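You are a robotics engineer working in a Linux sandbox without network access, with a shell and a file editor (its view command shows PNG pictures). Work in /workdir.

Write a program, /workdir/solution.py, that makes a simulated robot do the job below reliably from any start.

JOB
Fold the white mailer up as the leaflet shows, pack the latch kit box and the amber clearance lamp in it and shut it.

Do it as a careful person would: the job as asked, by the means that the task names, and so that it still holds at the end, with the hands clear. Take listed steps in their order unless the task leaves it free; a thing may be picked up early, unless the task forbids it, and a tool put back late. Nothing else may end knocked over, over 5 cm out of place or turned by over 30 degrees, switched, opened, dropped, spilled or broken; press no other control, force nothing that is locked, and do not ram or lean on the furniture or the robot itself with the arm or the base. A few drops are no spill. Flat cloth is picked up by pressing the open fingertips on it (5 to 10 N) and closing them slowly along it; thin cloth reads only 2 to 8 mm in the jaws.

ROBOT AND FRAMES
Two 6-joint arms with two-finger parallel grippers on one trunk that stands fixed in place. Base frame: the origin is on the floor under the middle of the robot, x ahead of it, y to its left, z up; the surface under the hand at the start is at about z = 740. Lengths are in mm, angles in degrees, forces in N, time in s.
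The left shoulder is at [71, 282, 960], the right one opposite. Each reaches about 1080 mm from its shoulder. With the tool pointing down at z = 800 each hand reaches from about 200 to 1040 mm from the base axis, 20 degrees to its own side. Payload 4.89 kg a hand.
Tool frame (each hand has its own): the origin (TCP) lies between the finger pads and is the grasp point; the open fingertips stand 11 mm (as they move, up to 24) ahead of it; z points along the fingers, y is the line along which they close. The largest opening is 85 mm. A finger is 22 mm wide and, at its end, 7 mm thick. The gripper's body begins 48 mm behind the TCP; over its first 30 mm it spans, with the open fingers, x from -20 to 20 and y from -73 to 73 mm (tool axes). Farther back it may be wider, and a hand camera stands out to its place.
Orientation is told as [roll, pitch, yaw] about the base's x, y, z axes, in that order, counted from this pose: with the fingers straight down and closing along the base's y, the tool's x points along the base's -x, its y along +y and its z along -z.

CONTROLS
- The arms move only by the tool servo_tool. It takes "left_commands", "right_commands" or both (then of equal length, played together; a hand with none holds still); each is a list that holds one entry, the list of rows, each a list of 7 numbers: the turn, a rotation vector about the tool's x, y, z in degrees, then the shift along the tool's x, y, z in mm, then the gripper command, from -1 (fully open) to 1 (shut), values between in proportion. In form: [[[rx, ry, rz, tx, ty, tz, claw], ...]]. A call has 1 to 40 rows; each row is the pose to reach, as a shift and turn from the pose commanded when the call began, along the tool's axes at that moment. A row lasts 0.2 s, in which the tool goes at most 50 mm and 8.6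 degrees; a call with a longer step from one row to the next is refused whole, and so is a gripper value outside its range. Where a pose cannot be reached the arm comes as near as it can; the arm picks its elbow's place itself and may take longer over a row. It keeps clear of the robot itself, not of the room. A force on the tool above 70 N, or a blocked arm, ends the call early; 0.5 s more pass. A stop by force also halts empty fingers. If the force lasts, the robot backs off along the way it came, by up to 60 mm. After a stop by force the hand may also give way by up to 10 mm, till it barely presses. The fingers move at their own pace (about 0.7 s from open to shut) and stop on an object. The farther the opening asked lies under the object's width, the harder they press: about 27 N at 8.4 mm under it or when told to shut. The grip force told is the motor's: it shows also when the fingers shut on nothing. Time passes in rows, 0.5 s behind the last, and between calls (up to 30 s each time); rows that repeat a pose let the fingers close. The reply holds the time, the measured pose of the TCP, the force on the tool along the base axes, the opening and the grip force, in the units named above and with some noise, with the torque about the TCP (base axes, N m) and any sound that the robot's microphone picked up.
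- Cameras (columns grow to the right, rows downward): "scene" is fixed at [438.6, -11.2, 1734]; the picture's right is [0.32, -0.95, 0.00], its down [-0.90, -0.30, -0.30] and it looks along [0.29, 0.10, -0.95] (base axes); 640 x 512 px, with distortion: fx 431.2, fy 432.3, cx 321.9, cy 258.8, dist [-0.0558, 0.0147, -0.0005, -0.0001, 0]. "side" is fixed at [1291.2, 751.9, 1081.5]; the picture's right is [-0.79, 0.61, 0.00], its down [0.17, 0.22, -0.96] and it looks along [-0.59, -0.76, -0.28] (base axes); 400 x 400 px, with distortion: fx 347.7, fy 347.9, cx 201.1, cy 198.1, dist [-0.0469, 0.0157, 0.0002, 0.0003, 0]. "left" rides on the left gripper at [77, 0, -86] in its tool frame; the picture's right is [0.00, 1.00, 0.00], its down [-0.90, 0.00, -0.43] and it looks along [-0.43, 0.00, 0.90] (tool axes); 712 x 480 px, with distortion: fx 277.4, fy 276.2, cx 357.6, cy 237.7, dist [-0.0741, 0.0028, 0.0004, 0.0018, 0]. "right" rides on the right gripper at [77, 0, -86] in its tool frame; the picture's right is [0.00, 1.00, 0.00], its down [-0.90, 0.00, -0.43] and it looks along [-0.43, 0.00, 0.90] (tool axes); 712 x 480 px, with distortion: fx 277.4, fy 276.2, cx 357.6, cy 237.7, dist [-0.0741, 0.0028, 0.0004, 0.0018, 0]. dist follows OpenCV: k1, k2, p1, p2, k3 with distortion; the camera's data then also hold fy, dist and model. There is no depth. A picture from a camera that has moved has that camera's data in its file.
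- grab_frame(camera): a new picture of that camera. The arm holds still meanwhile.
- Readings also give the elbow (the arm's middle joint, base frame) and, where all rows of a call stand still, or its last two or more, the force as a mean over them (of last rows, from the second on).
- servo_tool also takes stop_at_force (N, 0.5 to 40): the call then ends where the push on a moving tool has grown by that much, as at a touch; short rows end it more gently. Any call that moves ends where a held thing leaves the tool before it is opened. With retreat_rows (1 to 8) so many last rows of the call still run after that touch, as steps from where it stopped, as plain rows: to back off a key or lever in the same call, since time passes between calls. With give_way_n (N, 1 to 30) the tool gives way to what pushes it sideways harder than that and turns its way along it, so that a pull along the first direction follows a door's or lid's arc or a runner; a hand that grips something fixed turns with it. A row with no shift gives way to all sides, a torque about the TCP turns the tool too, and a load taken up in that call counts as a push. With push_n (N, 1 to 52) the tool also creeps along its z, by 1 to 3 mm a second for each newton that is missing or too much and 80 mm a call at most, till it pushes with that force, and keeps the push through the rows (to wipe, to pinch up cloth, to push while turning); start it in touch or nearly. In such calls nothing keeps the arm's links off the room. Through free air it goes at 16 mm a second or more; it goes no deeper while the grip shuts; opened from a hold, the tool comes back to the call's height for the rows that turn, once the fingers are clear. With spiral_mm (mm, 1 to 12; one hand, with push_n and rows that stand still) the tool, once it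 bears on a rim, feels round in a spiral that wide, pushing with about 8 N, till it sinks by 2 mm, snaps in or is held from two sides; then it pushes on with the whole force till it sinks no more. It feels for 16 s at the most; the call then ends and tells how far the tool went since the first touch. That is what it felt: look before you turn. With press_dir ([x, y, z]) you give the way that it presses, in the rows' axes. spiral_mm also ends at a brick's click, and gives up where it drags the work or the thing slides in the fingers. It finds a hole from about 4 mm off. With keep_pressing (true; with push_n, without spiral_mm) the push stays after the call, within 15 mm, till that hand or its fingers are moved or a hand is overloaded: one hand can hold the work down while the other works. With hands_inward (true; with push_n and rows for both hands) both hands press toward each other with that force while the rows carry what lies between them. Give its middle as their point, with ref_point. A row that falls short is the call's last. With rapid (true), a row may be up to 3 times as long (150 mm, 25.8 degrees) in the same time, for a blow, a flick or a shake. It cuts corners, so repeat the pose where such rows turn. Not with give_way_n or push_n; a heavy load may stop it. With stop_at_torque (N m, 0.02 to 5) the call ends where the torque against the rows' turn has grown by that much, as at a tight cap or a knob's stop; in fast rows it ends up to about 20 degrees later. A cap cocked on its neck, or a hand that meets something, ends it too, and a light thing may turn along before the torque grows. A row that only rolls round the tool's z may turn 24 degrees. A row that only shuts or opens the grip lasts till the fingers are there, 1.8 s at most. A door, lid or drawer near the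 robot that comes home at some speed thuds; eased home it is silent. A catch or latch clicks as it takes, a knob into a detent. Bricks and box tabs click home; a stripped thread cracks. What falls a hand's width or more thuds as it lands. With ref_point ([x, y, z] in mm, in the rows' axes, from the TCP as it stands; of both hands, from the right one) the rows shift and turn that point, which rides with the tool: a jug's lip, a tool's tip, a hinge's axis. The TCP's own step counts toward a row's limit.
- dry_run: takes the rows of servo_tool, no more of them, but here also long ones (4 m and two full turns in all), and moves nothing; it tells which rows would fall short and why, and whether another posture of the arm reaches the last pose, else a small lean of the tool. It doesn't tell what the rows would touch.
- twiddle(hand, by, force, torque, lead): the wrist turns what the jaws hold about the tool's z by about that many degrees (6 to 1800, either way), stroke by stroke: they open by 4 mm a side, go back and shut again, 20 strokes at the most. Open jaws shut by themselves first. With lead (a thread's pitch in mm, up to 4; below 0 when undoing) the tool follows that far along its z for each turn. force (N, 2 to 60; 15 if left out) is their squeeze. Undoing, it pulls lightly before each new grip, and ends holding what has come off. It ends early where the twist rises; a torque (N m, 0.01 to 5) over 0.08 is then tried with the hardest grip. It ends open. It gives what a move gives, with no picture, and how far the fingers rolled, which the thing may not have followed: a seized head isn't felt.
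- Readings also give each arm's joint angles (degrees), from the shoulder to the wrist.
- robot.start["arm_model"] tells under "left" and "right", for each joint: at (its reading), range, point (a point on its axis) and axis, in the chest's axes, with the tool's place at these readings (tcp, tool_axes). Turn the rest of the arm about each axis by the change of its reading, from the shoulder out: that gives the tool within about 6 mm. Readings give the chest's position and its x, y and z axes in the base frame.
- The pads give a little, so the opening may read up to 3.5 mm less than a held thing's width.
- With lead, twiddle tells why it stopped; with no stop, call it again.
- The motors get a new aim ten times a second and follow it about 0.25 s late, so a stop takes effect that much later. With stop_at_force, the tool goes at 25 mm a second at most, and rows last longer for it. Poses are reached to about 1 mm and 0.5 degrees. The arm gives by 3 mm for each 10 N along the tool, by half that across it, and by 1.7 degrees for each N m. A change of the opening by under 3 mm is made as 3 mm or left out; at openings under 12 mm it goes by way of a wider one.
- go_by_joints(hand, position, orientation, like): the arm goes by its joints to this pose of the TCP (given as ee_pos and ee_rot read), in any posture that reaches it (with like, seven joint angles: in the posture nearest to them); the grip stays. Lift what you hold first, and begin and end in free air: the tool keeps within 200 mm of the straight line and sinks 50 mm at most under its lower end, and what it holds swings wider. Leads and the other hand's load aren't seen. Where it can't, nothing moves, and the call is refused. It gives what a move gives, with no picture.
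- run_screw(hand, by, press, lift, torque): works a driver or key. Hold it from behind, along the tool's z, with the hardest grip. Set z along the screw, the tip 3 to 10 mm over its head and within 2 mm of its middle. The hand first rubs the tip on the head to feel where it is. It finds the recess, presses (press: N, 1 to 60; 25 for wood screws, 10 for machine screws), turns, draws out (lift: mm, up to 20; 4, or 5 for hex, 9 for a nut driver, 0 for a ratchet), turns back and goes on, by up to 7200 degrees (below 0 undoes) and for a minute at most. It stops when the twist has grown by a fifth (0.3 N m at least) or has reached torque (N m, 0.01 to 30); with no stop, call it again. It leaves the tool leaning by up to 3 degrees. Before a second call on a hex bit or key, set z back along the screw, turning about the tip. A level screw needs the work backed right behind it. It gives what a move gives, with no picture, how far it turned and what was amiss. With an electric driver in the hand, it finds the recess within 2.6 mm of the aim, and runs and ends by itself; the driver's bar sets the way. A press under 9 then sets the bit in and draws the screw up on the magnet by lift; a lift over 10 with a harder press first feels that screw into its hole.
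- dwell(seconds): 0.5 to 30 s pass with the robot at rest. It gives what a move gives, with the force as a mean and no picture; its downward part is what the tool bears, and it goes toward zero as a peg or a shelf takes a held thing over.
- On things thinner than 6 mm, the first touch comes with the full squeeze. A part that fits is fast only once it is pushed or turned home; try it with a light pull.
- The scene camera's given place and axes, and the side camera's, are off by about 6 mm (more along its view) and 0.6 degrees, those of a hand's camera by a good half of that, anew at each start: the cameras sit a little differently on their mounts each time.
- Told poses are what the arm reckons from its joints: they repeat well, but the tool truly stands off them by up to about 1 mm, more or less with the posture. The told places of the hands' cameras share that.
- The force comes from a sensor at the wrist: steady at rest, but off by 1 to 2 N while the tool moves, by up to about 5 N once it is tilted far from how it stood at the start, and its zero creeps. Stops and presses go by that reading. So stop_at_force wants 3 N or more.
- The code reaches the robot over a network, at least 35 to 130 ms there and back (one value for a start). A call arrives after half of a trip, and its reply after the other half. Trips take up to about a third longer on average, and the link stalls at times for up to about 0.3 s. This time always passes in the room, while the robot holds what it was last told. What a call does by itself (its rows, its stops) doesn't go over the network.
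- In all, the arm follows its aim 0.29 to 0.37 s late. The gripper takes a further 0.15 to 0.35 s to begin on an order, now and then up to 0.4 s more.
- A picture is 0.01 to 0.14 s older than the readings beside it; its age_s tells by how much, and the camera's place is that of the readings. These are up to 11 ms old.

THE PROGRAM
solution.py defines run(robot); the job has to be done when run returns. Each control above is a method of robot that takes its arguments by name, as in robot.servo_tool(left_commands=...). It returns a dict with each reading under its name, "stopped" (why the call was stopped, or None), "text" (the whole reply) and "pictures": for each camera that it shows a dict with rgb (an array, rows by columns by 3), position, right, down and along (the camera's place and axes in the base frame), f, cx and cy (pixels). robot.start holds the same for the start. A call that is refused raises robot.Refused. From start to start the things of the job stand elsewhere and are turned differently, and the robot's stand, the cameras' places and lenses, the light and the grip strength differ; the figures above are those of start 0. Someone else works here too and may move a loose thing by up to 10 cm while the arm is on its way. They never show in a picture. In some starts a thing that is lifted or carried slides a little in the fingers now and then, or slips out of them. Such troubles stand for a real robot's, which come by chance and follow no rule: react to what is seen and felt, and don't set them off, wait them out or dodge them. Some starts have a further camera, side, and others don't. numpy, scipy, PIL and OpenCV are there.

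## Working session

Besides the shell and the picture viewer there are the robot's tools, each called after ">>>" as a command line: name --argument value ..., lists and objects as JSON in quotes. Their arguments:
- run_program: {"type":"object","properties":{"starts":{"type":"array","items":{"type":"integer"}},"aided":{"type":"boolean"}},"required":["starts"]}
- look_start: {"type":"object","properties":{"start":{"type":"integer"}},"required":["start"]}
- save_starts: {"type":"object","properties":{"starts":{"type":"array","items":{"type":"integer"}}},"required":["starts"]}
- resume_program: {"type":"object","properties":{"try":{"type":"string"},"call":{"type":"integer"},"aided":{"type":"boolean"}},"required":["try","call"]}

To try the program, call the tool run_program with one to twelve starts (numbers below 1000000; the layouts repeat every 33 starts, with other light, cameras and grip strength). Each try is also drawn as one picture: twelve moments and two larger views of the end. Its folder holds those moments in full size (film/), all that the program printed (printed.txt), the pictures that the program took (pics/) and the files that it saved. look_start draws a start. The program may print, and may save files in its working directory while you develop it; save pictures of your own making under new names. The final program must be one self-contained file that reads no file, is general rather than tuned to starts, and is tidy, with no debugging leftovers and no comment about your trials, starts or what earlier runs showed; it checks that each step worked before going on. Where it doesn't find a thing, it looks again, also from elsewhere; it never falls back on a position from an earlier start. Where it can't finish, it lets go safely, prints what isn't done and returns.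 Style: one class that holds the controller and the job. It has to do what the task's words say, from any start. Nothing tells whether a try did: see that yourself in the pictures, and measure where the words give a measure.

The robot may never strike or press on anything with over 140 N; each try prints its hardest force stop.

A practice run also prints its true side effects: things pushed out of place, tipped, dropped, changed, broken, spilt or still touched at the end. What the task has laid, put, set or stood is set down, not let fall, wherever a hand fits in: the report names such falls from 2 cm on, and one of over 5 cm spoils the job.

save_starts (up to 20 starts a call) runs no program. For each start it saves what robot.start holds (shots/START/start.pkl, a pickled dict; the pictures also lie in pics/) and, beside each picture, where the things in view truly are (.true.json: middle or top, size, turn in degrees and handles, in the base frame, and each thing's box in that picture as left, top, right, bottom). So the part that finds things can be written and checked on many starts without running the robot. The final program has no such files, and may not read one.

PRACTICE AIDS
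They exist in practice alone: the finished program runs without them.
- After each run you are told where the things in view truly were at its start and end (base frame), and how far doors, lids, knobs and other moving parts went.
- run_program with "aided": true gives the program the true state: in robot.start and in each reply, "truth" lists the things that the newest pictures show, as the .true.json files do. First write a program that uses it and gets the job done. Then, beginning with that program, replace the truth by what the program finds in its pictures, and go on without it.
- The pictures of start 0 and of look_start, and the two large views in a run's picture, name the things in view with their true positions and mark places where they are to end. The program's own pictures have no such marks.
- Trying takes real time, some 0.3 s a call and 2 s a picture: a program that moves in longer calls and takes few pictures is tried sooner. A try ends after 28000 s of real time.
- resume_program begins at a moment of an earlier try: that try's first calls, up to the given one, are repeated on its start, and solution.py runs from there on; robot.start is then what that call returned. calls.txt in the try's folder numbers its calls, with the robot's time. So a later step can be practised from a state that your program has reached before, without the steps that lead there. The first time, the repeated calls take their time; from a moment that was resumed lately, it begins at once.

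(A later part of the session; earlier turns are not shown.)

>>> run_program --starts '[60,511,1023,1058,1093,1127,1161,1196,1231,1269]' --aided true

```text
start 60: the program ran to its end; ended at 1092 s after 587 calls; force stops 0; side effects: none; picture: runs/069_start60/film.png
truly, at the start (base frame, mm): white mailer middle [737.0, 161.0, 741.0], turned -163.0 degrees; latch kit box middle [951.0, 308.0, 749.0], turned -173.0 degrees; white mailer inside top [738.0, 158.0, 743.0], turned -163.0 degrees; amber clearance lamp middle [523.0, -105.0, 749.0], turned -136.0 degrees; white mailer right front ear middle [604.0, 208.0, 741.0], turned to -0.0 degrees (shut 90.0, open 0.0); white mailer right lid wing middle [687.0, -32.0, 741.0], turned to 0.0 degrees (shut 90.0, open 0.0); white mailer right back ear middle [653.0, 48.0, 741.0], turned to 0.0 degrees (shut 90.0, open 0.0); white mailer front wall middle [712.0, 243.0, 741.0], turned to 0.0 degrees (shut 90.0, open 0.0); white mailer right inner wall middle [552.0, 104.0, 741.0], turned to 0.0 degrees (shut 90.0, open 0.0); white mailer right wall top middle [584.0, 114.0, 741.0], turned to 0.0 degrees (shut 90.0, open 0.0); white mailer right outer wall middle [618.0, 125.0, 741.0], turned to -0.0 degrees (shut 90.0, open 0.0); white mailer tuck flap middle [811.0, -77.0, 741.0], turned to -0.0 degrees (shut 90.0, open 0.0); white mailer lid middle [787.0, -1.0, 741.0], turned to -0.0 degrees (shut 90.0, open 0.0); brown bullet plug middle [656.0, -372.0, 746.0], turned 45.0 degrees; brown bullet plug middle [634.0, -395.0, 746.0], turned 45.0 degrees; white mailer back wall middle [762.0, 80.0, 741.0], turned to -0.0 degrees (shut 90.0, open 0.0)
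truly, at the end (base frame, mm): white mailer middle [672.0, 1.0, 741.0], turned -107.0 degrees; latch kit box middle [686.0, 39.0, 752.0], turned 164.0 degrees; white mailer inside top [676.0, 0.0, 743.0], turned -107.0 degrees; amber clearance lamp middle [668.0, -21.0, 752.0], turned 163.0 degrees; green bullet plug middle [595.0, -434.0, 746.0], turned 45.0 degrees; green bullet plug middle [617.0, -411.0, 746.0], turned 45.0 degrees; brown bullet plug middle [634.0, -395.0, 746.0], turned 45.0 degrees; brown bullet plug middle [656.0, -372.0, 746.0], turned 45.0 degrees; green test lead middle [696.0, -512.0, 742.0]; white mailer right wall top middle [645.0, -85.0, 804.0], turned to 92.9 degrees (shut 90.0, open 0.0); brown test lead middle [734.0, -473.0, 742.0]; white mailer right front ear middle [616.0, -76.0, 772.0], turned to 89.5 degrees (shut 90.0, open 0.0)
truly, parts that move: white mailer right front ear turns from 90 (shut) to 0 (open) degrees: -0 at the start, -34.5 to 147.2 on the way, 89.5 at the end; white mailer right lid wing turns from 90 (shut) to 0 (open) degrees: 0 at the start, -0.1 to 159.6 on the way, 94.2 at the end; white mailer right back ear turns from 90 (shut) to 0 (open) degrees: 0 at the start, -46.4 to 147.5 on the way, 89.5 at the end; white mailer front wall turns from 90 (shut) to 0 (open) degrees: 0 at the start, 0 to 150.2 on the way, 89.4 at the end; white mailer right inner wall turns from 90 (shut) to 0 (open) degrees: 0 at the start, 0 to 109.9 on the way, 86.4 at the end; white mailer right wall top turns from 90 (shut) to 0 (open) degrees: 0 at the start, 0 to 98.4 on the way, 92.9 at the end; white mailer right outer wall turns from 90 (shut) to 0 (open) degrees: -0 at the start, -0 to 90.5 on the way, 89.6 at the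 end; white mailer tuck flap turns from 90 (shut) to 0 (open) degrees: -0 at the start, -0.3 to 118.6 on the way, 88.1 at the end
The mailer is folded, packed and shut.

start 511: the program ran to its end; ended at 1059 s after 592 calls; force stops 0; side effects: none; picture: runs/069_start511/film.png
truly, at the start (base frame, mm): white mailer middle [748.0, 136.0, 741.0], turned -156.0 degrees; latch kit box middle [1002.0, 395.0, 749.0], turned -148.0 degrees; white mailer inside top [749.0, 132.0, 743.0], turned -156.0 degrees; amber clearance lamp middle [539.0, -81.0, 749.0], turned -133.0 degrees; white mailer right inner wall middle [570.0, 58.0, 741.0], turned to 0.0 degrees (shut 90.0, open 0.0); white mailer right lid wing middle [720.0, -62.0, 741.0], turned to 0.0 degrees (shut 90.0, open 0.0); white mailer right back ear middle [677.0, 13.0, 741.0], turned to 0.0 degrees (shut 90.0, open 0.0); white mailer right wall top middle [601.0, 72.0, 741.0], turned to 0.0 degrees (shut 90.0, open 0.0); white mailer right front ear middle [610.0, 167.0, 741.0], turned to -0.0 degrees (shut 90.0, open 0.0); brown bullet plug middle [656.0, -301.0, 746.0], turned 45.0 degrees; white mailer right outer wall middle [633.0, 86.0, 741.0], turned to -0.0 degrees (shut 90.0, open 0.0); brown bullet plug middle [634.0, -324.0, 746.0], turned 45.0 degrees; green bullet plug middle [617.0, -340.0, 746.0], turned 45.0 degrees; white mailer front wall middle [714.0, 214.0, 741.0], turned to 0.0 degrees (shut 90.0, open 0.0); green bullet plug middle [595.0, -363.0, 746.0], turned 45.0 degrees; white mailer lid middle [816.0, -19.0, 741.0], turned to -0.0 degrees (shut 90.0, open 0.0)
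truly, at the end (base frame, mm): white mailer middle [635.0, 32.0, 741.0], turned -106.0 degrees; latch kit box middle [648.0, 70.0, 752.0], turned 169.0 degrees; white mailer inside top [638.0, 30.0, 743.0], turned -106.0 degrees; amber clearance lamp middle [631.0, 8.0, 752.0], turned 164.0 degrees; green bullet plug middle [595.0, -363.0, 746.0], turned 45.0 degrees; green bullet plug middle [617.0, -340.0, 746.0], turned 45.0 degrees; brown bullet plug middle [634.0, -324.0, 746.0], turned 45.0 degrees; brown bullet plug middle [656.0, -301.0, 746.0], turned 45.0 degrees; green test lead middle [696.0, -441.0, 742.0]; brown test lead middle [734.0, -402.0, 742.0]; white mailer right wall top middle [610.0, -55.0, 804.0], turned to 92.4 degrees (shut 90.0, open 0.0)
truly, parts that move: white mailer right inner wall turns from 90 (shut) to 0 (open) degrees: 0 at the start, 0 to 109.6 on the way, 86.9 at the end; white mailer right lid wing turns from 90 (shut) to 0 (open) degrees: 0 at the start, -0.2 to 158.7 on the way, 93.5 at the end; white mailer right back ear turns from 90 (shut) to 0 (open) degrees: 0 at the start, -52.6 to 147.5 on the way, 89.5 at the end; white mailer right wall top turns from 90 (shut) to 0 (open) degrees: 0 at the start, -0.8 to 98.2 on the way, 92.4 at the end; white mailer right front ear turns from 90 (shut) to 0 (open) degrees: -0 at the start, -31.3 to 145.5 on the way, 89.5 at the end; white mailer right outer wall turns from 90 (shut) to 0 (open) degrees: -0 at the start, -0 to 90.4 on the way, 89.6 at the end; white mailer front wall turns from 90 (shut) to 0 (open) degrees: 0 at the start, 0 to 149.4 on the way, 89.4 at the end; white mailer lid turns from 90 (shut) to 0 (open) degrees: -0 at the start, -25.8 to 91.5 on the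 way, 91.4 at the end
The mailer is folded, packed and shut.

start 1023: the program ran to its end; ended at 1072 s after 597 calls; force stops 0; side effects: none; picture: runs/069_start1023/film.png
truly, at the start (base frame, mm): white mailer middle [728.0, 112.0, 741.0], turned -115.0 degrees; latch kit box middle [972.0, 298.0, 749.0], turned -121.0 degrees; white mailer inside top [732.0, 110.0, 743.0], turned -115.0 degrees; amber clearance lamp middle [506.0, -120.0, 749.0], turned -150.0 degrees; white mailer right inner wall middle [645.0, -63.0, 741.0], turned to 0.0 degrees (shut 90.0, open 0.0); white mailer right wall top middle [660.0, -32.0, 741.0], turned to 0.0 degrees (shut 90.0, open 0.0); white mailer right outer wall middle [675.0, -1.0, 741.0], turned to -0.0 degrees (shut 90.0, open 0.0); white mailer left front ear middle [701.0, 251.0, 741.0], turned to -0.0 degrees (shut 90.0, open 0.0); white mailer right front ear middle [604.0, 45.0, 741.0], turned to -0.0 degrees (shut 90.0, open 0.0); white mailer right back ear middle [756.0, -27.0, 741.0], turned to 0.0 degrees (shut 90.0, open 0.0); white mailer left inner wall middle [812.0, 287.0, 741.0], turned to 0.0 degrees (shut 90.0, open 0.0); white mailer left wall top middle [797.0, 257.0, 741.0], turned to 0.0 degrees (shut 90.0, open 0.0); white mailer left outer wall middle [782.0, 225.0, 741.0], turned to -0.0 degrees (shut 90.0, open 0.0); white mailer right lid wing middle [837.0, -56.0, 741.0], turned to 0.0 degrees (shut 90.0, open 0.0); white mailer front wall middle [651.0, 149.0, 741.0], turned to 0.0 degrees (shut 90.0, open 0.0); white mailer back wall middle [806.0, 75.0, 741.0], turned to -0.0 degrees (shut 90.0, open 0.0)
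truly, at the end (base frame, mm): white mailer middle [665.0, 1.0, 741.0], turned -105.0 degrees; latch kit box middle [677.0, 40.0, 752.0], turned 164.0 degrees; white mailer inside top [668.0, 0.0, 743.0], turned -105.0 degrees; amber clearance lamp middle [663.0, -23.0, 752.0], turned 165.0 degrees; green bullet plug middle [595.0, -434.0, 746.0], turned 45.0 degrees; green bullet plug middle [617.0, -411.0, 746.0], turned 45.0 degrees; brown bullet plug middle [634.0, -395.0, 746.0], turned 45.0 degrees; brown bullet plug middle [656.0, -372.0, 746.0], turned 45.0 degrees; green test lead middle [696.0, -512.0, 742.0]; white mailer right wall top middle [641.0, -86.0, 804.0], turned to 93.3 degrees (shut 90.0, open 0.0); white mailer right front ear middle [612.0, -79.0, 772.0], turned to 89.5 degrees (shut 90.0, open 0.0); brown test lead middle [734.0, -473.0, 742.0]
truly, parts that move: white mailer right inner wall turns from 90 (shut) to 0 (open) degrees: 0 at the start, 0 to 109.9 on the way, 86 at the end; white mailer right wall top turns from 90 (shut) to 0 (open) degrees: 0 at the start, 0 to 98.4 on the way, 93.3 at the end; white mailer right outer wall turns from 90 (shut) to 0 (open) degrees: -0 at the start, -0 to 90.4 on the way, 89.6 at the end; white mailer left front ear turns from 90 (shut) to 0 (open) degrees: -0 at the start, -34.4 to 147.6 on the way, 89.5 at the end; white mailer right front ear turns from 90 (shut) to 0 (open) degrees: -0 at the start, -34.4 to 146.7 on the way, 89.5 at the end; white mailer right back ear turns from 90 (shut) to 0 (open) degrees: 0 at the start, -46.1 to 148.5 on the way, 89.5 at the end; white mailer left inner wall turns from 90 (shut) to 0 (open) degrees: 0 at the start, 0 to 109.4 on the way, 86.4 at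 the end; white mailer left wall top turns from 90 (shut) to 0 (open) degrees: 0 at the start, -0.7 to 98.1 on the way, 93 at the end
The mailer is folded, packed and shut.

start 1058: the program ran to its end; ended at 1042 s after 591 calls; force stops 0; side effects: none; picture: runs/069_start1058/film.png
truly, at the start (base frame, mm): white mailer middle [745.0, 240.0, 741.0], turned -131.0 degrees; latch kit box middle [983.0, 348.0, 749.0], turned -110.0 degrees; white mailer inside top [748.0, 237.0, 743.0], turned -131.0 degrees; amber clearance lamp middle [561.0, -103.0, 749.0], turned -145.0 degrees; brown bullet plug middle [656.0, -301.0, 746.0], turned 45.0 degrees; brown bullet plug middle [634.0, -324.0, 746.0], turned 45.0 degrees; white mailer right inner wall middle [618.0, 93.0, 741.0], turned to 0.0 degrees (shut 90.0, open 0.0); green bullet plug middle [617.0, -340.0, 746.0], turned 45.0 degrees; green bullet plug middle [595.0, -363.0, 746.0], turned 45.0 degrees; white mailer right wall top middle [640.0, 119.0, 741.0], turned to 0.0 degrees (shut 90.0, open 0.0); white mailer right back ear middle [734.0, 99.0, 741.0], turned to 0.0 degrees (shut 90.0, open 0.0); white mailer right outer wall middle [663.0, 146.0, 741.0], turned to -0.0 degrees (shut 90.0, open 0.0); white mailer right lid wing middle [804.0, 49.0, 741.0], turned to 0.0 degrees (shut 90.0, open 0.0); white mailer right front ear middle [607.0, 209.0, 741.0], turned to -0.0 degrees (shut 90.0, open 0.0); white mailer front wall middle [681.0, 296.0, 741.0], turned to 0.0 degrees (shut 90.0, open 0.0); brown test lead middle [734.0, -402.0, 742.0]
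truly, at the end (base frame, mm): white mailer middle [640.0, 23.0, 741.0], turned -105.0 degrees; latch kit box middle [654.0, 61.0, 752.0], turned 168.0 degrees; white mailer inside top [644.0, 22.0, 743.0], turned -105.0 degrees; amber clearance lamp middle [639.0, -2.0, 752.0], turned 166.0 degrees; green bullet plug middle [595.0, -363.0, 746.0], turned 45.0 degrees; green bullet plug middle [617.0, -340.0, 746.0], turned 45.0 degrees; brown bullet plug middle [634.0, -324.0, 746.0], turned 45.0 degrees; brown bullet plug middle [656.0, -301.0, 746.0], turned 45.0 degrees; green test lead middle [696.0, -441.0, 742.0]; brown test lead middle [734.0, -402.0, 742.0]; white mailer right wall top middle [617.0, -64.0, 804.0], turned to 92.6 degrees (shut 90.0, open 0.0)
truly, parts that move: white mailer right inner wall turns from 90 (shut) to 0 (open) degrees: 0 at the start, -0.1 to 110.5 on the way, 86.7 at the end; white mailer right wall top turns from 90 (shut) to 0 (open) degrees: 0 at the start, -0.1 to 98 on the way, 92.6 at the end; white mailer right back ear turns from 90 (shut) to 0 (open) degrees: 0 at the start, -49.2 to 148.2 on the way, 89.5 at the end; white mailer right outer wall turns from 90 (shut) to 0 (open) degrees: -0 at the start, -0 to 90.4 on the way, 89.6 at the end; white mailer right lid wing turns from 90 (shut) to 0 (open) degrees: 0 at the start, 0 to 158.7 on the way, 94.1 at the end; white mailer right front ear turns from 90 (shut) to 0 (open) degrees: -0 at the start, -32.8 to 144.1 on the way, 89.5 at the end; white mailer front wall turns from 90 (shut) to 0 (open) degrees: 0 at the start, 0 to 149.8 on the way, 89.4 at the end; white mailer left front ear turns from 90 (shut) to 0 (open) degrees: -0 at the start, -32.8 to 147.1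 on the way, 89.5 at the end
The mailer is folded, packed and shut.

start 1093: the program ran to its end; ended at 1051 s after 594 calls; force stops 0; side effects: none; picture: runs/069_start1093/film.png
truly, at the start (base frame, mm): white mailer middle [736.0, 211.0, 741.0], turned -135.0 degrees; latch kit box middle [953.0, 398.0, 749.0], turned -111.0 degrees; white mailer inside top [739.0, 208.0, 743.0], turned -135.0 degrees; amber clearance lamp middle [521.0, -38.0, 749.0], turned -151.0 degrees; white mailer right inner wall middle [599.0, 73.0, 741.0], turned to 0.0 degrees (shut 90.0, open 0.0); white mailer right lid wing middle [782.0, 16.0, 741.0], turned to 0.0 degrees (shut 90.0, open 0.0); white mailer right back ear middle [715.0, 71.0, 741.0], turned to 0.0 degrees (shut 90.0, open 0.0); white mailer right wall top middle [623.0, 97.0, 741.0], turned to 0.0 degrees (shut 90.0, open 0.0); white mailer right outer wall middle [648.0, 122.0, 741.0], turned to -0.0 degrees (shut 90.0, open 0.0); brown bullet plug middle [656.0, -301.0, 746.0], turned 45.0 degrees; brown bullet plug middle [634.0, -324.0, 746.0], turned 45.0 degrees; green bullet plug middle [617.0, -340.0, 746.0], turned 45.0 degrees; white mailer lid middle [856.0, 91.0, 741.0], turned to -0.0 degrees (shut 90.0, open 0.0); white mailer back wall middle [797.0, 150.0, 741.0], turned to -0.0 degrees (shut 90.0, open 0.0); white mailer right front ear middle [596.0, 190.0, 741.0], turned to -0.0 degrees (shut 90.0, open 0.0); green bullet plug middle [595.0, -363.0, 746.0], turned 45.0 degrees
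truly, at the end (base frame, mm): white mailer middle [612.0, 26.0, 741.0], turned -105.0 degrees; latch kit box middle [625.0, 66.0, 752.0], turned 166.0 degrees; white mailer inside top [616.0, 25.0, 743.0], turned -105.0 degrees; amber clearance lamp middle [609.0, 1.0, 752.0], turned 164.0 degrees; green bullet plug middle [595.0, -363.0, 746.0], turned 45.0 degrees; green bullet plug middle [617.0, -340.0, 746.0], turned 45.0 degrees; brown bullet plug middle [634.0, -324.0, 746.0], turned 45.0 degrees; brown bullet plug middle [656.0, -301.0, 746.0], turned 45.0 degrees; green test lead middle [696.0, -441.0, 742.0]; white mailer right wall top middle [589.0, -61.0, 804.0], turned to 93.1 degrees (shut 90.0, open 0.0); brown test lead middle [734.0, -402.0, 742.0]; white mailer right front ear middle [559.0, -53.0, 772.0], turned to 89.5 degrees (shut 90.0, open 0.0); white mailer right outer wall middle [588.0, -64.0, 773.0], turned to 89.6 degrees (shut 90.0, open 0.0)
truly, parts that move: white mailer right inner wall turns from 90 (shut) to 0 (open) degrees: 0 at the start, 0 to 108.2 on the way, 86.3 at the end; white mailer right lid wing turns from 90 (shut) to 0 (open) degrees: 0 at the start, 0 to 157.3 on the way, 92.9 at the end; white mailer right back ear turns from 90 (shut) to 0 (open) degrees: 0 at the start, -58 to 147.4 on the way, 89.5 at the end; white mailer right wall top turns from 90 (shut) to 0 (open) degrees: 0 at the start, -0.1 to 98.4 on the way, 93.1 at the end; white mailer right outer wall turns from 90 (shut) to 0 (open) degrees: -0 at the start, -0 to 90.4 on the way, 89.6 at the end; white mailer lid turns from 90 (shut) to 0 (open) degrees: -0 at the start, -27.8 to 91.5 on the way, 91.4 at the end; white mailer back wall turns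 from 90 (shut) to 0 (open) degrees: -0 at the start, -0.1 to 156.3 on the way, 91 at the end; white mailer right front ear turns from 90 (shut) to 0 (open) degrees: -0 at the start, -28.8 to 143.6 on the way, 89.5 at the end
The mailer is folded, packed and shut.

start 1127: the program ran to its end; ended at 886 s after 516 calls; force stops 2, the hardest at 70 N; side effects: none; picture: runs/069_start1127/film.png
truly, at the start (base frame, mm): white mailer middle [750.0, 62.0, 741.0], turned -152.0 degrees; latch kit box middle [987.0, 317.0, 749.0], turned -139.0 degrees; white mailer inside top [752.0, 58.0, 743.0], turned -152.0 degrees; amber clearance lamp middle [558.0, -171.0, 749.0], turned -153.0 degrees; white mailer front wall middle [710.0, 137.0, 741.0], turned to 0.0 degrees (shut 90.0, open 0.0); white mailer left front ear middle [811.0, 189.0, 741.0], turned to -0.0 degrees (shut 90.0, open 0.0); white mailer right inner wall middle [578.0, -29.0, 741.0], turned to 0.0 degrees (shut 90.0, open 0.0); white mailer right front ear middle [610.0, 83.0, 741.0], turned to -0.0 degrees (shut 90.0, open 0.0); white mailer right wall top middle [608.0, -13.0, 741.0], turned to 0.0 degrees (shut 90.0, open 0.0); white mailer right back ear middle [689.0, -66.0, 741.0], turned to 0.0 degrees (shut 90.0, open 0.0); white mailer right outer wall middle [639.0, 3.0, 741.0], turned to -0.0 degrees (shut 90.0, open 0.0); white mailer right lid wing middle [736.0, -137.0, 741.0], turned to 0.0 degrees (shut 90.0, open 0.0); white mailer left outer wall middle [860.0, 120.0, 741.0], turned to -0.0 degrees (shut 90.0, open 0.0); brown bullet plug middle [656.0, -372.0, 746.0], turned 45.0 degrees; white mailer left wall top middle [891.0, 137.0, 741.0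], turned to 0.0 degrees (shut 90.0, open 0.0); brown bullet plug middle [634.0, -395.0, 746.0], turned 45.0 degrees
truly, at the end (base frame, mm): white mailer middle [666.0, 0.0, 741.0], turned -105.0 degrees; latch kit box middle [679.0, 39.0, 752.0], turned 167.0 degrees; white mailer inside top [670.0, -1.0, 743.0], turned -105.0 degrees; amber clearance lamp middle [447.0, -330.0, 749.0], turned 177.0 degrees; green bullet plug middle [595.0, -434.0, 746.0], turned 45.0 degrees; green bullet plug middle [617.0, -411.0, 746.0], turned 45.0 degrees; brown bullet plug middle [634.0, -395.0, 746.0], turned 45.0 degrees; brown bullet plug middle [656.0, -372.0, 746.0], turned 45.0 degrees; green test lead middle [696.0, -512.0, 742.0]; white mailer right lid wing middle [698.0, -117.0, 857.0], turned to 0.9 degrees (shut 90.0, open 0.0); white mailer right wall top middle [643.0, -87.0, 804.0], turned to 93.8 degrees (shut 90.0, open 0.0); white mailer right front ear middle [613.0, -79.0, 772.0], turned to 89.5 degrees (shut 90.0, open 0.0); brown test lead middle [734.0, -473.0, 742.0]
truly, parts that move: white mailer front wall turns from 90 (shut) to 0 (open) degrees: 0 at the start, 0 to 151.1 on the way, 89.4 at the end; white mailer left front ear turns from 90 (shut) to 0 (open) degrees: -0 at the start, -38.5 to 146.4 on the way, 89.5 at the end; white mailer right inner wall turns from 90 (shut) to 0 (open) degrees: 0 at the start, 0 to 101.3 on the way, 85.6 at the end; white mailer right front ear turns from 90 (shut) to 0 (open) degrees: -0 at the start, -38.5 to 144.8 on the way, 89.5 at the end; white mailer right wall top turns from 90 (shut) to 0 (open) degrees: 0 at the start, 0 to 98.2 on the way, 93.8 at the end; white mailer right back ear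 turns from 90 (shut) to 0 (open) degrees: 0 at the start, -47.5 to 148.7 on the way, 89.5 at the end; white mailer right outer wall turns from 90 (shut) to 0 (open) degrees: -0 at the start, -0 to 90.6 on the way, 89.6 at the end; white mailer right lid wing turns from 90 (shut) to 0 (open) degrees: 0 at the start, -0.1 to 1.5 on the way, 0.9 at the end
Trouble: the amber clearance lamp is not between the fingers
  FAILED pack ('amber clearance lamp',)
Trouble: a pose is out of reach
  FAILED pack ('amber clearance lamp',)
Trouble: a pose is out of reach
Trouble: stopped in row 5 (right hand): the force on the tool passed its limit at 70 N (the readings are from 
  FAILED pack ('amber clearance lamp',)
Trouble: a pose is out of reach
  FAILED pack ('amber clearance lamp',)
Trouble: a pose is out of reach
Trouble: stopped in row 4 (right hand):

start 1161: the program ran to its end; ended at 1186 s after 643 calls; force stops 0; side effects: none; picture: runs/069_start1161/film.png
truly, at the start (base frame, mm): white mailer middle [778.0, 186.0, 741.0], turned -161.0 degrees; latch kit box middle [1086.0, 353.0, 749.0], turned -144.0 degrees; white mailer inside top [780.0, 182.0, 743.0], turned -161.0 degrees; amber clearance lamp middle [609.0, -19.0, 749.0], turned -142.0 degrees; white mailer right lid wing middle [734.0, -9.0, 741.0], turned to 0.0 degrees (shut 90.0, open 0.0); white mailer right front ear middle [643.0, 229.0, 741.0], turned to -0.0 degrees (shut 90.0, open 0.0); white mailer right back ear middle [698.0, 70.0, 741.0], turned to 0.0 degrees (shut 90.0, open 0.0); white mailer right inner wall middle [595.0, 123.0, 741.0], turned to 0.0 degrees (shut 90.0, open 0.0); white mailer right wall top middle [627.0, 134.0, 741.0], turned to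 0.0 degrees (shut 90.0, open 0.0); brown bullet plug middle [727.0, -301.0, 746.0], turned 45.0 degrees; brown bullet plug middle [704.0, -324.0, 746.0], turned 45.0 degrees; green bullet plug middle [688.0, -340.0, 746.0], turned 45.0 degrees; white mailer front wall middle [751.0, 267.0, 741.0], turned to 0.0 degrees (shut 90.0, open 0.0); green bullet plug middle [665.0, -363.0, 746.0], turned 45.0 degrees; white mailer right outer wall middle [660.0, 145.0, 741.0], turned to -0.0 degrees (shut 90.0, open 0.0); white mailer lid middle [833.0, 26.0, 741.0], turned to -0.0 degrees (shut 90.0, open 0.0)
truly, at the end (base frame, mm): white mailer middle [672.0, 0.0, 741.0], turned -104.0 degrees; latch kit box middle [685.0, 38.0, 752.0], turned 164.0 degrees; white mailer inside top [676.0, -1.0, 743.0], turned -104.0 degrees; amber clearance lamp middle [670.0, -23.0, 752.0], turned 165.0 degrees; green bullet plug middle [665.0, -363.0, 746.0], turned 45.0 degrees; green bullet plug middle [688.0, -340.0, 746.0], turned 45.0 degrees; brown bullet plug middle [704.0, -324.0, 746.0], turned 45.0 degrees; brown bullet plug middle [727.0, -301.0, 746.0], turned 45.0 degrees; white mailer right wall top middle [651.0, -87.0, 804.0], turned to 92.8 degrees (shut 90.0, open 0.0)
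truly, parts that move: white mailer right lid wing turns from 90 (shut) to 0 (open) degrees: 0 at the start, -0.4 to 158.9 on the way, 93.7 at the end; white mailer right front ear turns from 90 (shut) to 0 (open) degrees: -0 at the start, -30.1 to 145.1 on the way, 89.5 at the end; white mailer right back ear turns from 90 (shut) to 0 (open) degrees: 0 at the start, -55.2 to 148.4 on the way, 89.5 at the end; white mailer right inner wall turns from 90 (shut) to 0 (open) degrees: 0 at the start, 0 to 109.7 on the way, 86.5 at the end; white mailer right wall top turns from 90 (shut) to 0 (open) degrees: 0 at the start, 0 to 99.2 on the way, 92.8 at the end; white mailer front wall turns from 90 (shut) to 0 (open) degrees: 0 at the start, 0 to 149.1 on the way, 89.4 at the end; white mailer right outer wall turns from 90 (shut) to 0 (open) degrees: -0 at the start, -0 to 90.5 on the way, 89.6 at the end; white mailer lid turns from 90 (shut) to 0 (open) degrees: -0 at the start, -27.2 to 91.5 on the way, 91.4 at the end
Trouble: stopped in row 10 (left hand): the held thing left the tool; the commanded pose is now the measured o
  FAILED pack ('latch kit box',)
The mailer is folded, packed and shut.

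start 1196: the program ran to its end; ended at 1196 s after 623 calls; force stops 0; side effects: none; picture: runs/069_start1196/film.png
truly, at the start (base frame, mm): white mailer middle [747.0, 109.0, 741.0], turned -170.0 degrees; latch kit box middle [968.0, 330.0, 749.0], turned -109.0 degrees; white mailer inside top [747.0, 105.0, 743.0], turned -170.0 degrees; amber clearance lamp middle [487.0, -147.0, 749.0], turned -128.0 degrees; white mailer right front ear middle [620.0, 171.0, 741.0], turned to -0.0 degrees (shut 90.0, open 0.0); white mailer front wall middle [732.0, 193.0, 741.0], turned to 0.0 degrees (shut 90.0, open 0.0); white mailer right lid wing middle [673.0, -77.0, 741.0], turned to 0.0 degrees (shut 90.0, open 0.0); white mailer right back ear middle [650.0, 6.0, 741.0], turned to 0.0 degrees (shut 90.0, open 0.0); white mailer left front ear middle [844.0, 212.0, 741.0], turned to -0.0 degrees (shut 90.0, open 0.0); brown bullet plug middle [656.0, -372.0, 746.0], turned 45.0 degrees; white mailer tuck flap middle [791.0, -137.0, 741.0], turned to -0.0 degrees (shut 90.0, open 0.0); white mailer right outer wall middle [624.0, 87.0, 741.0], turned to -0.0 degrees (shut 90.0, open 0.0); brown bullet plug middle [634.0, -395.0, 746.0], turned 45.0 degrees; white mailer lid middle [777.0, -58.0, 741.0], turned to -0.0 degrees (shut 90.0, open 0.0); white mailer right wall top middle [589.0, 81.0, 741.0], turned to 0.0 degrees (shut 90.0, open 0.0); green bullet plug middle [617.0, -411.0, 746.0], turned 45.0 degrees
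truly, at the end (base frame, mm): white mailer middle [680.0, 28.0, 741.0], turned -107.0 degrees; latch kit box middle [695.0, 66.0, 752.0], turned 164.0 degrees; white mailer inside top [684.0, 27.0, 743.0], turned -107.0 degrees; amber clearance lamp middle [677.0, 5.0, 752.0], turned 163.0 degrees; green bullet plug middle [595.0, -434.0, 746.0], turned 45.0 degrees; green bullet plug middle [617.0, -411.0, 746.0], turned 45.0 degrees; brown bullet plug middle [634.0, -395.0, 746.0], turned 45.0 degrees; brown bullet plug middle [656.0, -372.0, 746.0], turned 45.0 degrees; green test lead middle [696.0, -512.0, 742.0]; brown test lead middle [734.0, -473.0, 742.0]
truly, parts that move: white mailer right front ear turns from 90 (shut) to 0 (open) degrees: -0 at the start, -35.6 to 145.5 on the way, 89.5 at the end; white mailer front wall turns from 90 (shut) to 0 (open) degrees: 0 at the start, 0 to 150.5 on the way, 89.4 at the end; white mailer right lid wing turns from 90 (shut) to 0 (open) degrees: 0 at the start, 0 to 159.2 on the way, 94.3 at the end; white mailer right back ear turns from 90 (shut) to 0 (open) degrees: 0 at the start, -59 to 149.3 on the way, 89.5 at the end; white mailer left front ear turns from 90 (shut) to 0 (open) degrees: -0 at the start, -35.6 to 147.2 on the way, 89.5 at the end; white mailer tuck flap turns from 90 (shut) to 0 (open) degrees: -0 at the start, -0 to 119.9 on the way, 88.1 at the end; white mailer right outer wall turns from 90 (shut) to 0 (open) degrees: -0 at the start, -0 to 91.3 on the way, 89.6 at the end; white mailer lid turns from 90 (shut) to 0 (open) degrees: -0 at the start, -27.3 to 91.5 on the way, 91.4 at the end
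  FAILED raise_side (1,)
The mailer is folded, packed and shut.

start 1231: the program ran to its end; ended at 1145 s after 662 calls; force stops 0; side effects: none; picture: runs/069_start1231/film.png
truly, at the start (base frame, mm): white mailer middle [760.0, 108.0, 741.0], turned -175.0 degrees; latch kit box middle [1018.0, 298.0, 749.0], turned -148.0 degrees; white mailer inside top [760.0, 104.0, 743.0], turned -175.0 degrees; amber clearance lamp middle [487.0, -140.0, 749.0], turned -141.0 degrees; white mailer right front ear middle [639.0, 182.0, 741.0], turned to -0.0 degrees (shut 90.0, open 0.0); white mailer front wall middle [752.0, 193.0, 741.0], turned to 0.0 degrees (shut 90.0, open 0.0); white mailer right wall top middle [601.0, 94.0, 741.0], turned to 0.0 degrees (shut 90.0, open 0.0); white mailer right outer wall middle [636.0, 97.0, 741.0], turned to -0.0 degrees (shut 90.0, open 0.0); white mailer right inner wall middle [567.0, 90.0, 741.0], turned to 0.0 degrees (shut 90.0, open 0.0); white mailer right lid wing middle [671.0, -70.0, 741.0], turned to 0.0 degrees (shut 90.0, open 0.0); white mailer tuck flap middle [783.0, -140.0, 741.0], turned to -0.0 degrees (shut 90.0, open 0.0); brown bullet plug middle [656.0, -372.0, 746.0], turned 45.0 degrees; white mailer right back ear middle [655.0, 14.0, 741.0], turned to 0.0 degrees (shut 90.0, open 0.0); brown bullet plug middle [634.0, -395.0, 746.0], turned 45.0 degrees; white mailer lid middle [776.0, -60.0, 741.0], turned to -0.0 degrees (shut 90.0, open 0.0); green bullet plug middle [617.0, -411.0, 746.0], turned 45.0 degrees
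truly, at the end (base frame, mm): white mailer middle [687.0, 40.0, 741.0], turned -105.0 degrees; latch kit box middle [700.0, 73.0, 752.0], turned 166.0 degrees; white mailer inside top [691.0, 39.0, 743.0], turned -105.0 degrees; amber clearance lamp middle [684.0, 16.0, 752.0], turned 165.0 degrees; green bullet plug middle [595.0, -434.0, 746.0], turned 45.0 degrees; green bullet plug middle [617.0, -411.0, 746.0], turned 45.0 degrees; brown bullet plug middle [634.0, -395.0, 746.0], turned 45.0 degrees; brown bullet plug middle [656.0, -372.0, 746.0], turned 45.0 degrees; green test lead middle [696.0, -512.0, 742.0]; brown test lead middle [734.0, -473.0, 742.0]
truly, parts that move: white mailer right front ear turns from 90 (shut) to 0 (open) degrees: -0 at the start, -27.8 to 144.5 on the way, 89.5 at the end; white mailer front wall turns from 90 (shut) to 0 (open) degrees: 0 at the start, 0 to 148.5 on the way, 89.4 at the end; white mailer right wall top turns from 90 (shut) to 0 (open) degrees: 0 at the start, -0.1 to 98.9 on the way, 92.6 at the end; white mailer right outer wall turns from 90 (shut) to 0 (open) degrees: -0 at the start, -0 to 90.4 on the way, 89.6 at the end; white mailer right inner wall turns from 90 (shut) to 0 (open) degrees: 0 at the start, -0.1 to 110.1 on the way, 86.7 at the end; white mailer right lid wing turns from 90 (shut) to 0 (open) degrees: 0 at the start, 0 to 159.5 on the way, 94 at the end; white mailer tuck flap turns from 90 (shut) to 0 (open) degrees: -0 at the start, -0 to 119.2 on the way, 88.1 at the end; white mailer right back ear turns from 90 (shut) to 0 (open) degrees: 0 at the start, -50.6 to 147.9 on the way, 89.5 at the end
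Trouble: the finger does not find the edge of the card
  FAILED break_front_wall ()
The mailer is folded, packed and shut.

start 1269: the program ran to its end; ended at 1146 s after 596 calls; force stops 0; side effects: none; picture: runs/069_start1269/film.png
truly, at the start (base frame, mm): white mailer middle [687.0, 87.0, 741.0], turned -149.0 degrees; latch kit box middle [980.0, 306.0, 749.0], turned -155.0 degrees; white mailer inside top [689.0, 83.0, 743.0], turned -149.0 degrees; amber clearance lamp middle [518.0, -124.0, 749.0], turned -149.0 degrees; white mailer right inner wall middle [521.0, -14.0, 741.0], turned to 0.0 degrees (shut 90.0, open 0.0); white mailer right back ear middle [633.0, -44.0, 741.0], turned to 0.0 degrees (shut 90.0, open 0.0); white mailer right lid wing middle [685.0, -113.0, 741.0], turned to 0.0 degrees (shut 90.0, open 0.0); white mailer right wall top middle [550.0, 4.0, 741.0], turned to 0.0 degrees (shut 90.0, open 0.0); white mailer left front ear middle [740.0, 218.0, 741.0], turned to -0.0 degrees (shut 90.0, open 0.0); white mailer right outer wall middle [580.0, 22.0, 741.0], turned to -0.0 degrees (shut 90.0, open 0.0); white mailer front wall middle [642.0, 160.0, 741.0], turned to 0.0 degrees (shut 90.0, open 0.0); brown bullet plug middle [656.0, -372.0, 746.0], turned 45.0 degrees; brown bullet plug middle [634.0, -395.0, 746.0], turned 45.0 degrees; green bullet plug middle [617.0, -411.0, 746.0], turned 45.0 degrees; green bullet plug middle [595.0, -433.0, 746.0], turned 45.0 degrees; white mailer lid middle [775.0, -58.0, 741.0], turned to -0.0 degrees (shut 90.0, open 0.0)
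truly, at the end (base frame, mm): white mailer middle [669.0, 17.0, 741.0], turned -105.0 degrees; latch kit box middle [682.0, 56.0, 752.0], turned 164.0 degrees; white mailer inside top [673.0, 16.0, 743.0], turned -105.0 degrees; amber clearance lamp middle [666.0, -8.0, 752.0], turned 166.0 degrees; green bullet plug middle [595.0, -433.0, 746.0], turned 45.0 degrees; green bullet plug middle [617.0, -411.0, 746.0], turned 45.0 degrees; brown bullet plug middle [634.0, -395.0, 746.0], turned 45.0 degrees; brown bullet plug middle [656.0, -372.0, 746.0], turned 45.0 degrees; green test lead middle [696.0, -512.0, 742.0]; brown test lead middle [735.0, -473.0, 742.0]
truly, parts that move: white mailer right inner wall turns from 90 (shut) to 0 (open) degrees: 0 at the start, -0.1 to 100.7 on the way, 86.8 at the end; white mailer right back ear turns from 90 (shut) to 0 (open) degrees: 0 at the start, -51.5 to 147.3 on the way, 89.5 at the end; white mailer right lid wing turns from 90 (shut) to 0 (open) degrees: 0 at the start, -0.2 to 159.6 on the way, 94.8 at the end; white mailer right wall top turns from 90 (shut) to 0 (open) degrees: 0 at the start, 0 to 98.2 on the way, 92.5 at the end; white mailer left front ear turns from 90 (shut) to 0 (open) degrees: -0 at the start, -34.6 to 147.4 on the way, 89.5 at the end; white mailer right outer wall turns from 90 (shut) to 0 (open) degrees: -0 at the start, -0 to 90.4 on the way, 89.6 at the end; white mailer front wall turns from 90 (shut) to 0 (open) degrees: 0 at the start, 0 to 150.3 on the way, 89.4 at the end; white mailer lid turns from 90 (shut) to 0 (open) degrees: -0 at the start, -25.4 to 91.5 on the way, 91.4 at the end
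The mailer is folded, packed and shut.
```

```bash
cd /workdir; sed -n '/== pack the amber/,$p' runs/069_start1127/dev.txt | cut -c1-330 | head -70; sed -n '/== choose/,/== lay the blank/p' runs/069_start1127/dev.txt | cut -c1-200
```

```text
== pack the amber clearance lamp #453 t=796
   seen amber clearance lamp (array([ 176.6, -214. ]), np.float64(145.0)) true (array([ 176.9, -215. ,    9.1]), np.float64(145.0), 0)
   grip r [ 176.  -213.8    7.3] F[-0.5  0.3  0.4] g23.9 
Trouble: the amber clearance lamp is not between the fingers
   at pick:980 < fetch:1020 < pack:1042 < safely:1203
   trouble r [ 176.  -213.8    7.3] F[-0.5  0.3  0.4] g23.9 
  FAILED pack ('amber clearance lamp',)
   fit [664.8  -0. ] -105.1 moved [-0.1  0.4 -0.1] n 228/0 sd 0.36 
   seen amber clearance lamp (array([ 267.5, -251.9]), np.float64(146.0)) true (array([ 267.3, -252.8,    9.1]), np.float64(146.1), 0)
   ** right hand out of reach, approached as far as the arm can: row 3 (row 3: the arm would meet the robot's body; short by 7.0 mm and 0.0 degrees)
Trouble: a pose is out of reach
   at play:228 < move:246 < feel_to:263 < pick:976 < fetch:1020 < pack:1042 < safely:1203
   trouble r [ 266.8 -251.7   23.2] F[-0.5 -0.2  1.1] g58.4 
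  FAILED pack ('amber clearance lamp',)
   ** right hand out of reach, approached as far as the arm can: row 1 (row 1: the arm would meet the robot's body; short by 38.0 mm and 0.0 degrees)
Trouble: a pose is out of reach
   at play:228 < move:246 < back_off:332 < safely:1203
   trouble r [ 267.9 -252.5   24.8] F[-0.5  0.3  0.9] g70.3 
   !! stopped in row 5 (right hand): the force on the tool passed its limit at 70 N (the readings are from after the stop); the commanded pose is now the measured one
Trouble: stopped in row 5 (right hand): the force on the tool passed its limit at 70 N (the readings are from after the stop); the commanded pose is now the measured one
   at play:239 < both:253 < restore:340 < safely:1203
   trouble l [-334.6 -244.2  226.3] F[ 0.5 -2.1  0.1] g0.0 r [ 347.5 -118.7    0.5] F[ 0.1 -0.7  1. ] g0.0 
  FAILED pack ('amber clearance lamp',)
   fit [664.9   0. ] -105.2 moved [0.  0.8 0.1] n 226/0 sd 0.37 
   seen amber clearance lamp (array([ 267.7, -252.1]), np.float64(145.8)) true (array([ 267.4, -252.8,    9.1]), np.float64(146.2), 0)
   ** right hand out of reach, approached as far as the arm can: row 1 (row 1: the arm would meet the robot's body; short by 4.0 mm and 0.0 degrees)
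Trouble: a pose is out of reach
   at play:228 < move:246 < grip:259 < pick:977 < fetch:1020 < pack:1042 < safely:1203
   trouble r [ 266.3 -250.5    3.3] F[-0.5 -0.   1.5] g35.9 
  FAILED pack ('amber clearance lamp',)
   ** right hand out of reach, approached as far as the arm can: row 1 (row 1: the arm would meet the robot's body; short by 38.0 mm and 0.0 degrees)
Trouble: a pose is out of reach
   at play:228 < move:246 < back_off:332 < safely:1203
   trouble r [ 266.9 -251.2    5.3] F[-0.6 -0.4  0.7] g47.7 
   !! stopped in row 4 (right hand): the force on the tool passed its limit at 70 N (the readings are from after the stop); the commanded pose is now the measured one
Trouble: stopped in row 4 (right hand): the force on the tool passed its limit at 70 N (the readings are from after the stop); the commanded pose is now the measured one
   at play:239 < both:253 < restore:340 < safely:1203
   trouble l [-366.  -280.2  238.9] F[ 1.3  1.  -1. ] g0.0 r [ 379.6 -128.4    5.5] F[0.2 1.  5.5] g33.6 
  FAILED pack ('amber clearance lamp',)
Not done: pack the amber clearance lamp, fold the right wing, fold the left wing, bend the tuck flap, fold the tuck flap, shut the lid
== END #511 t=876
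== choose a place #0 t=0
   fit [753.8  58.4] -152.2 moved [0.9 1.3 0.8] n 379/0 sd 0.30 
   goal (array([655.,  -5., 740.]), -105.0) [0. 0. 0. 0. 0. 0. 0. 0.]
== lay the lamp aside #4 t=4
   seen amber clearance lamp (array([281.7, 113.6]), np.float64(179.1)) true (array([280.3, 111.5,   9. ]), np.float64(179.2), 0)
   grip l [  71.7 -514.6  260.1] F[-0.2  0.5  0.1] g0.0 r [281.1 113.7   6.6] F[-0.4 -0.7  0.9] g35.9 
   down l [  71.8 -514.5  260.1] F[-0.   0.8  0.1] g0.0 r [382.   -4.8   6.5] F[-0.3 -0.8  1.4] g35.9 
== lay the blank ready #20 t=24
```

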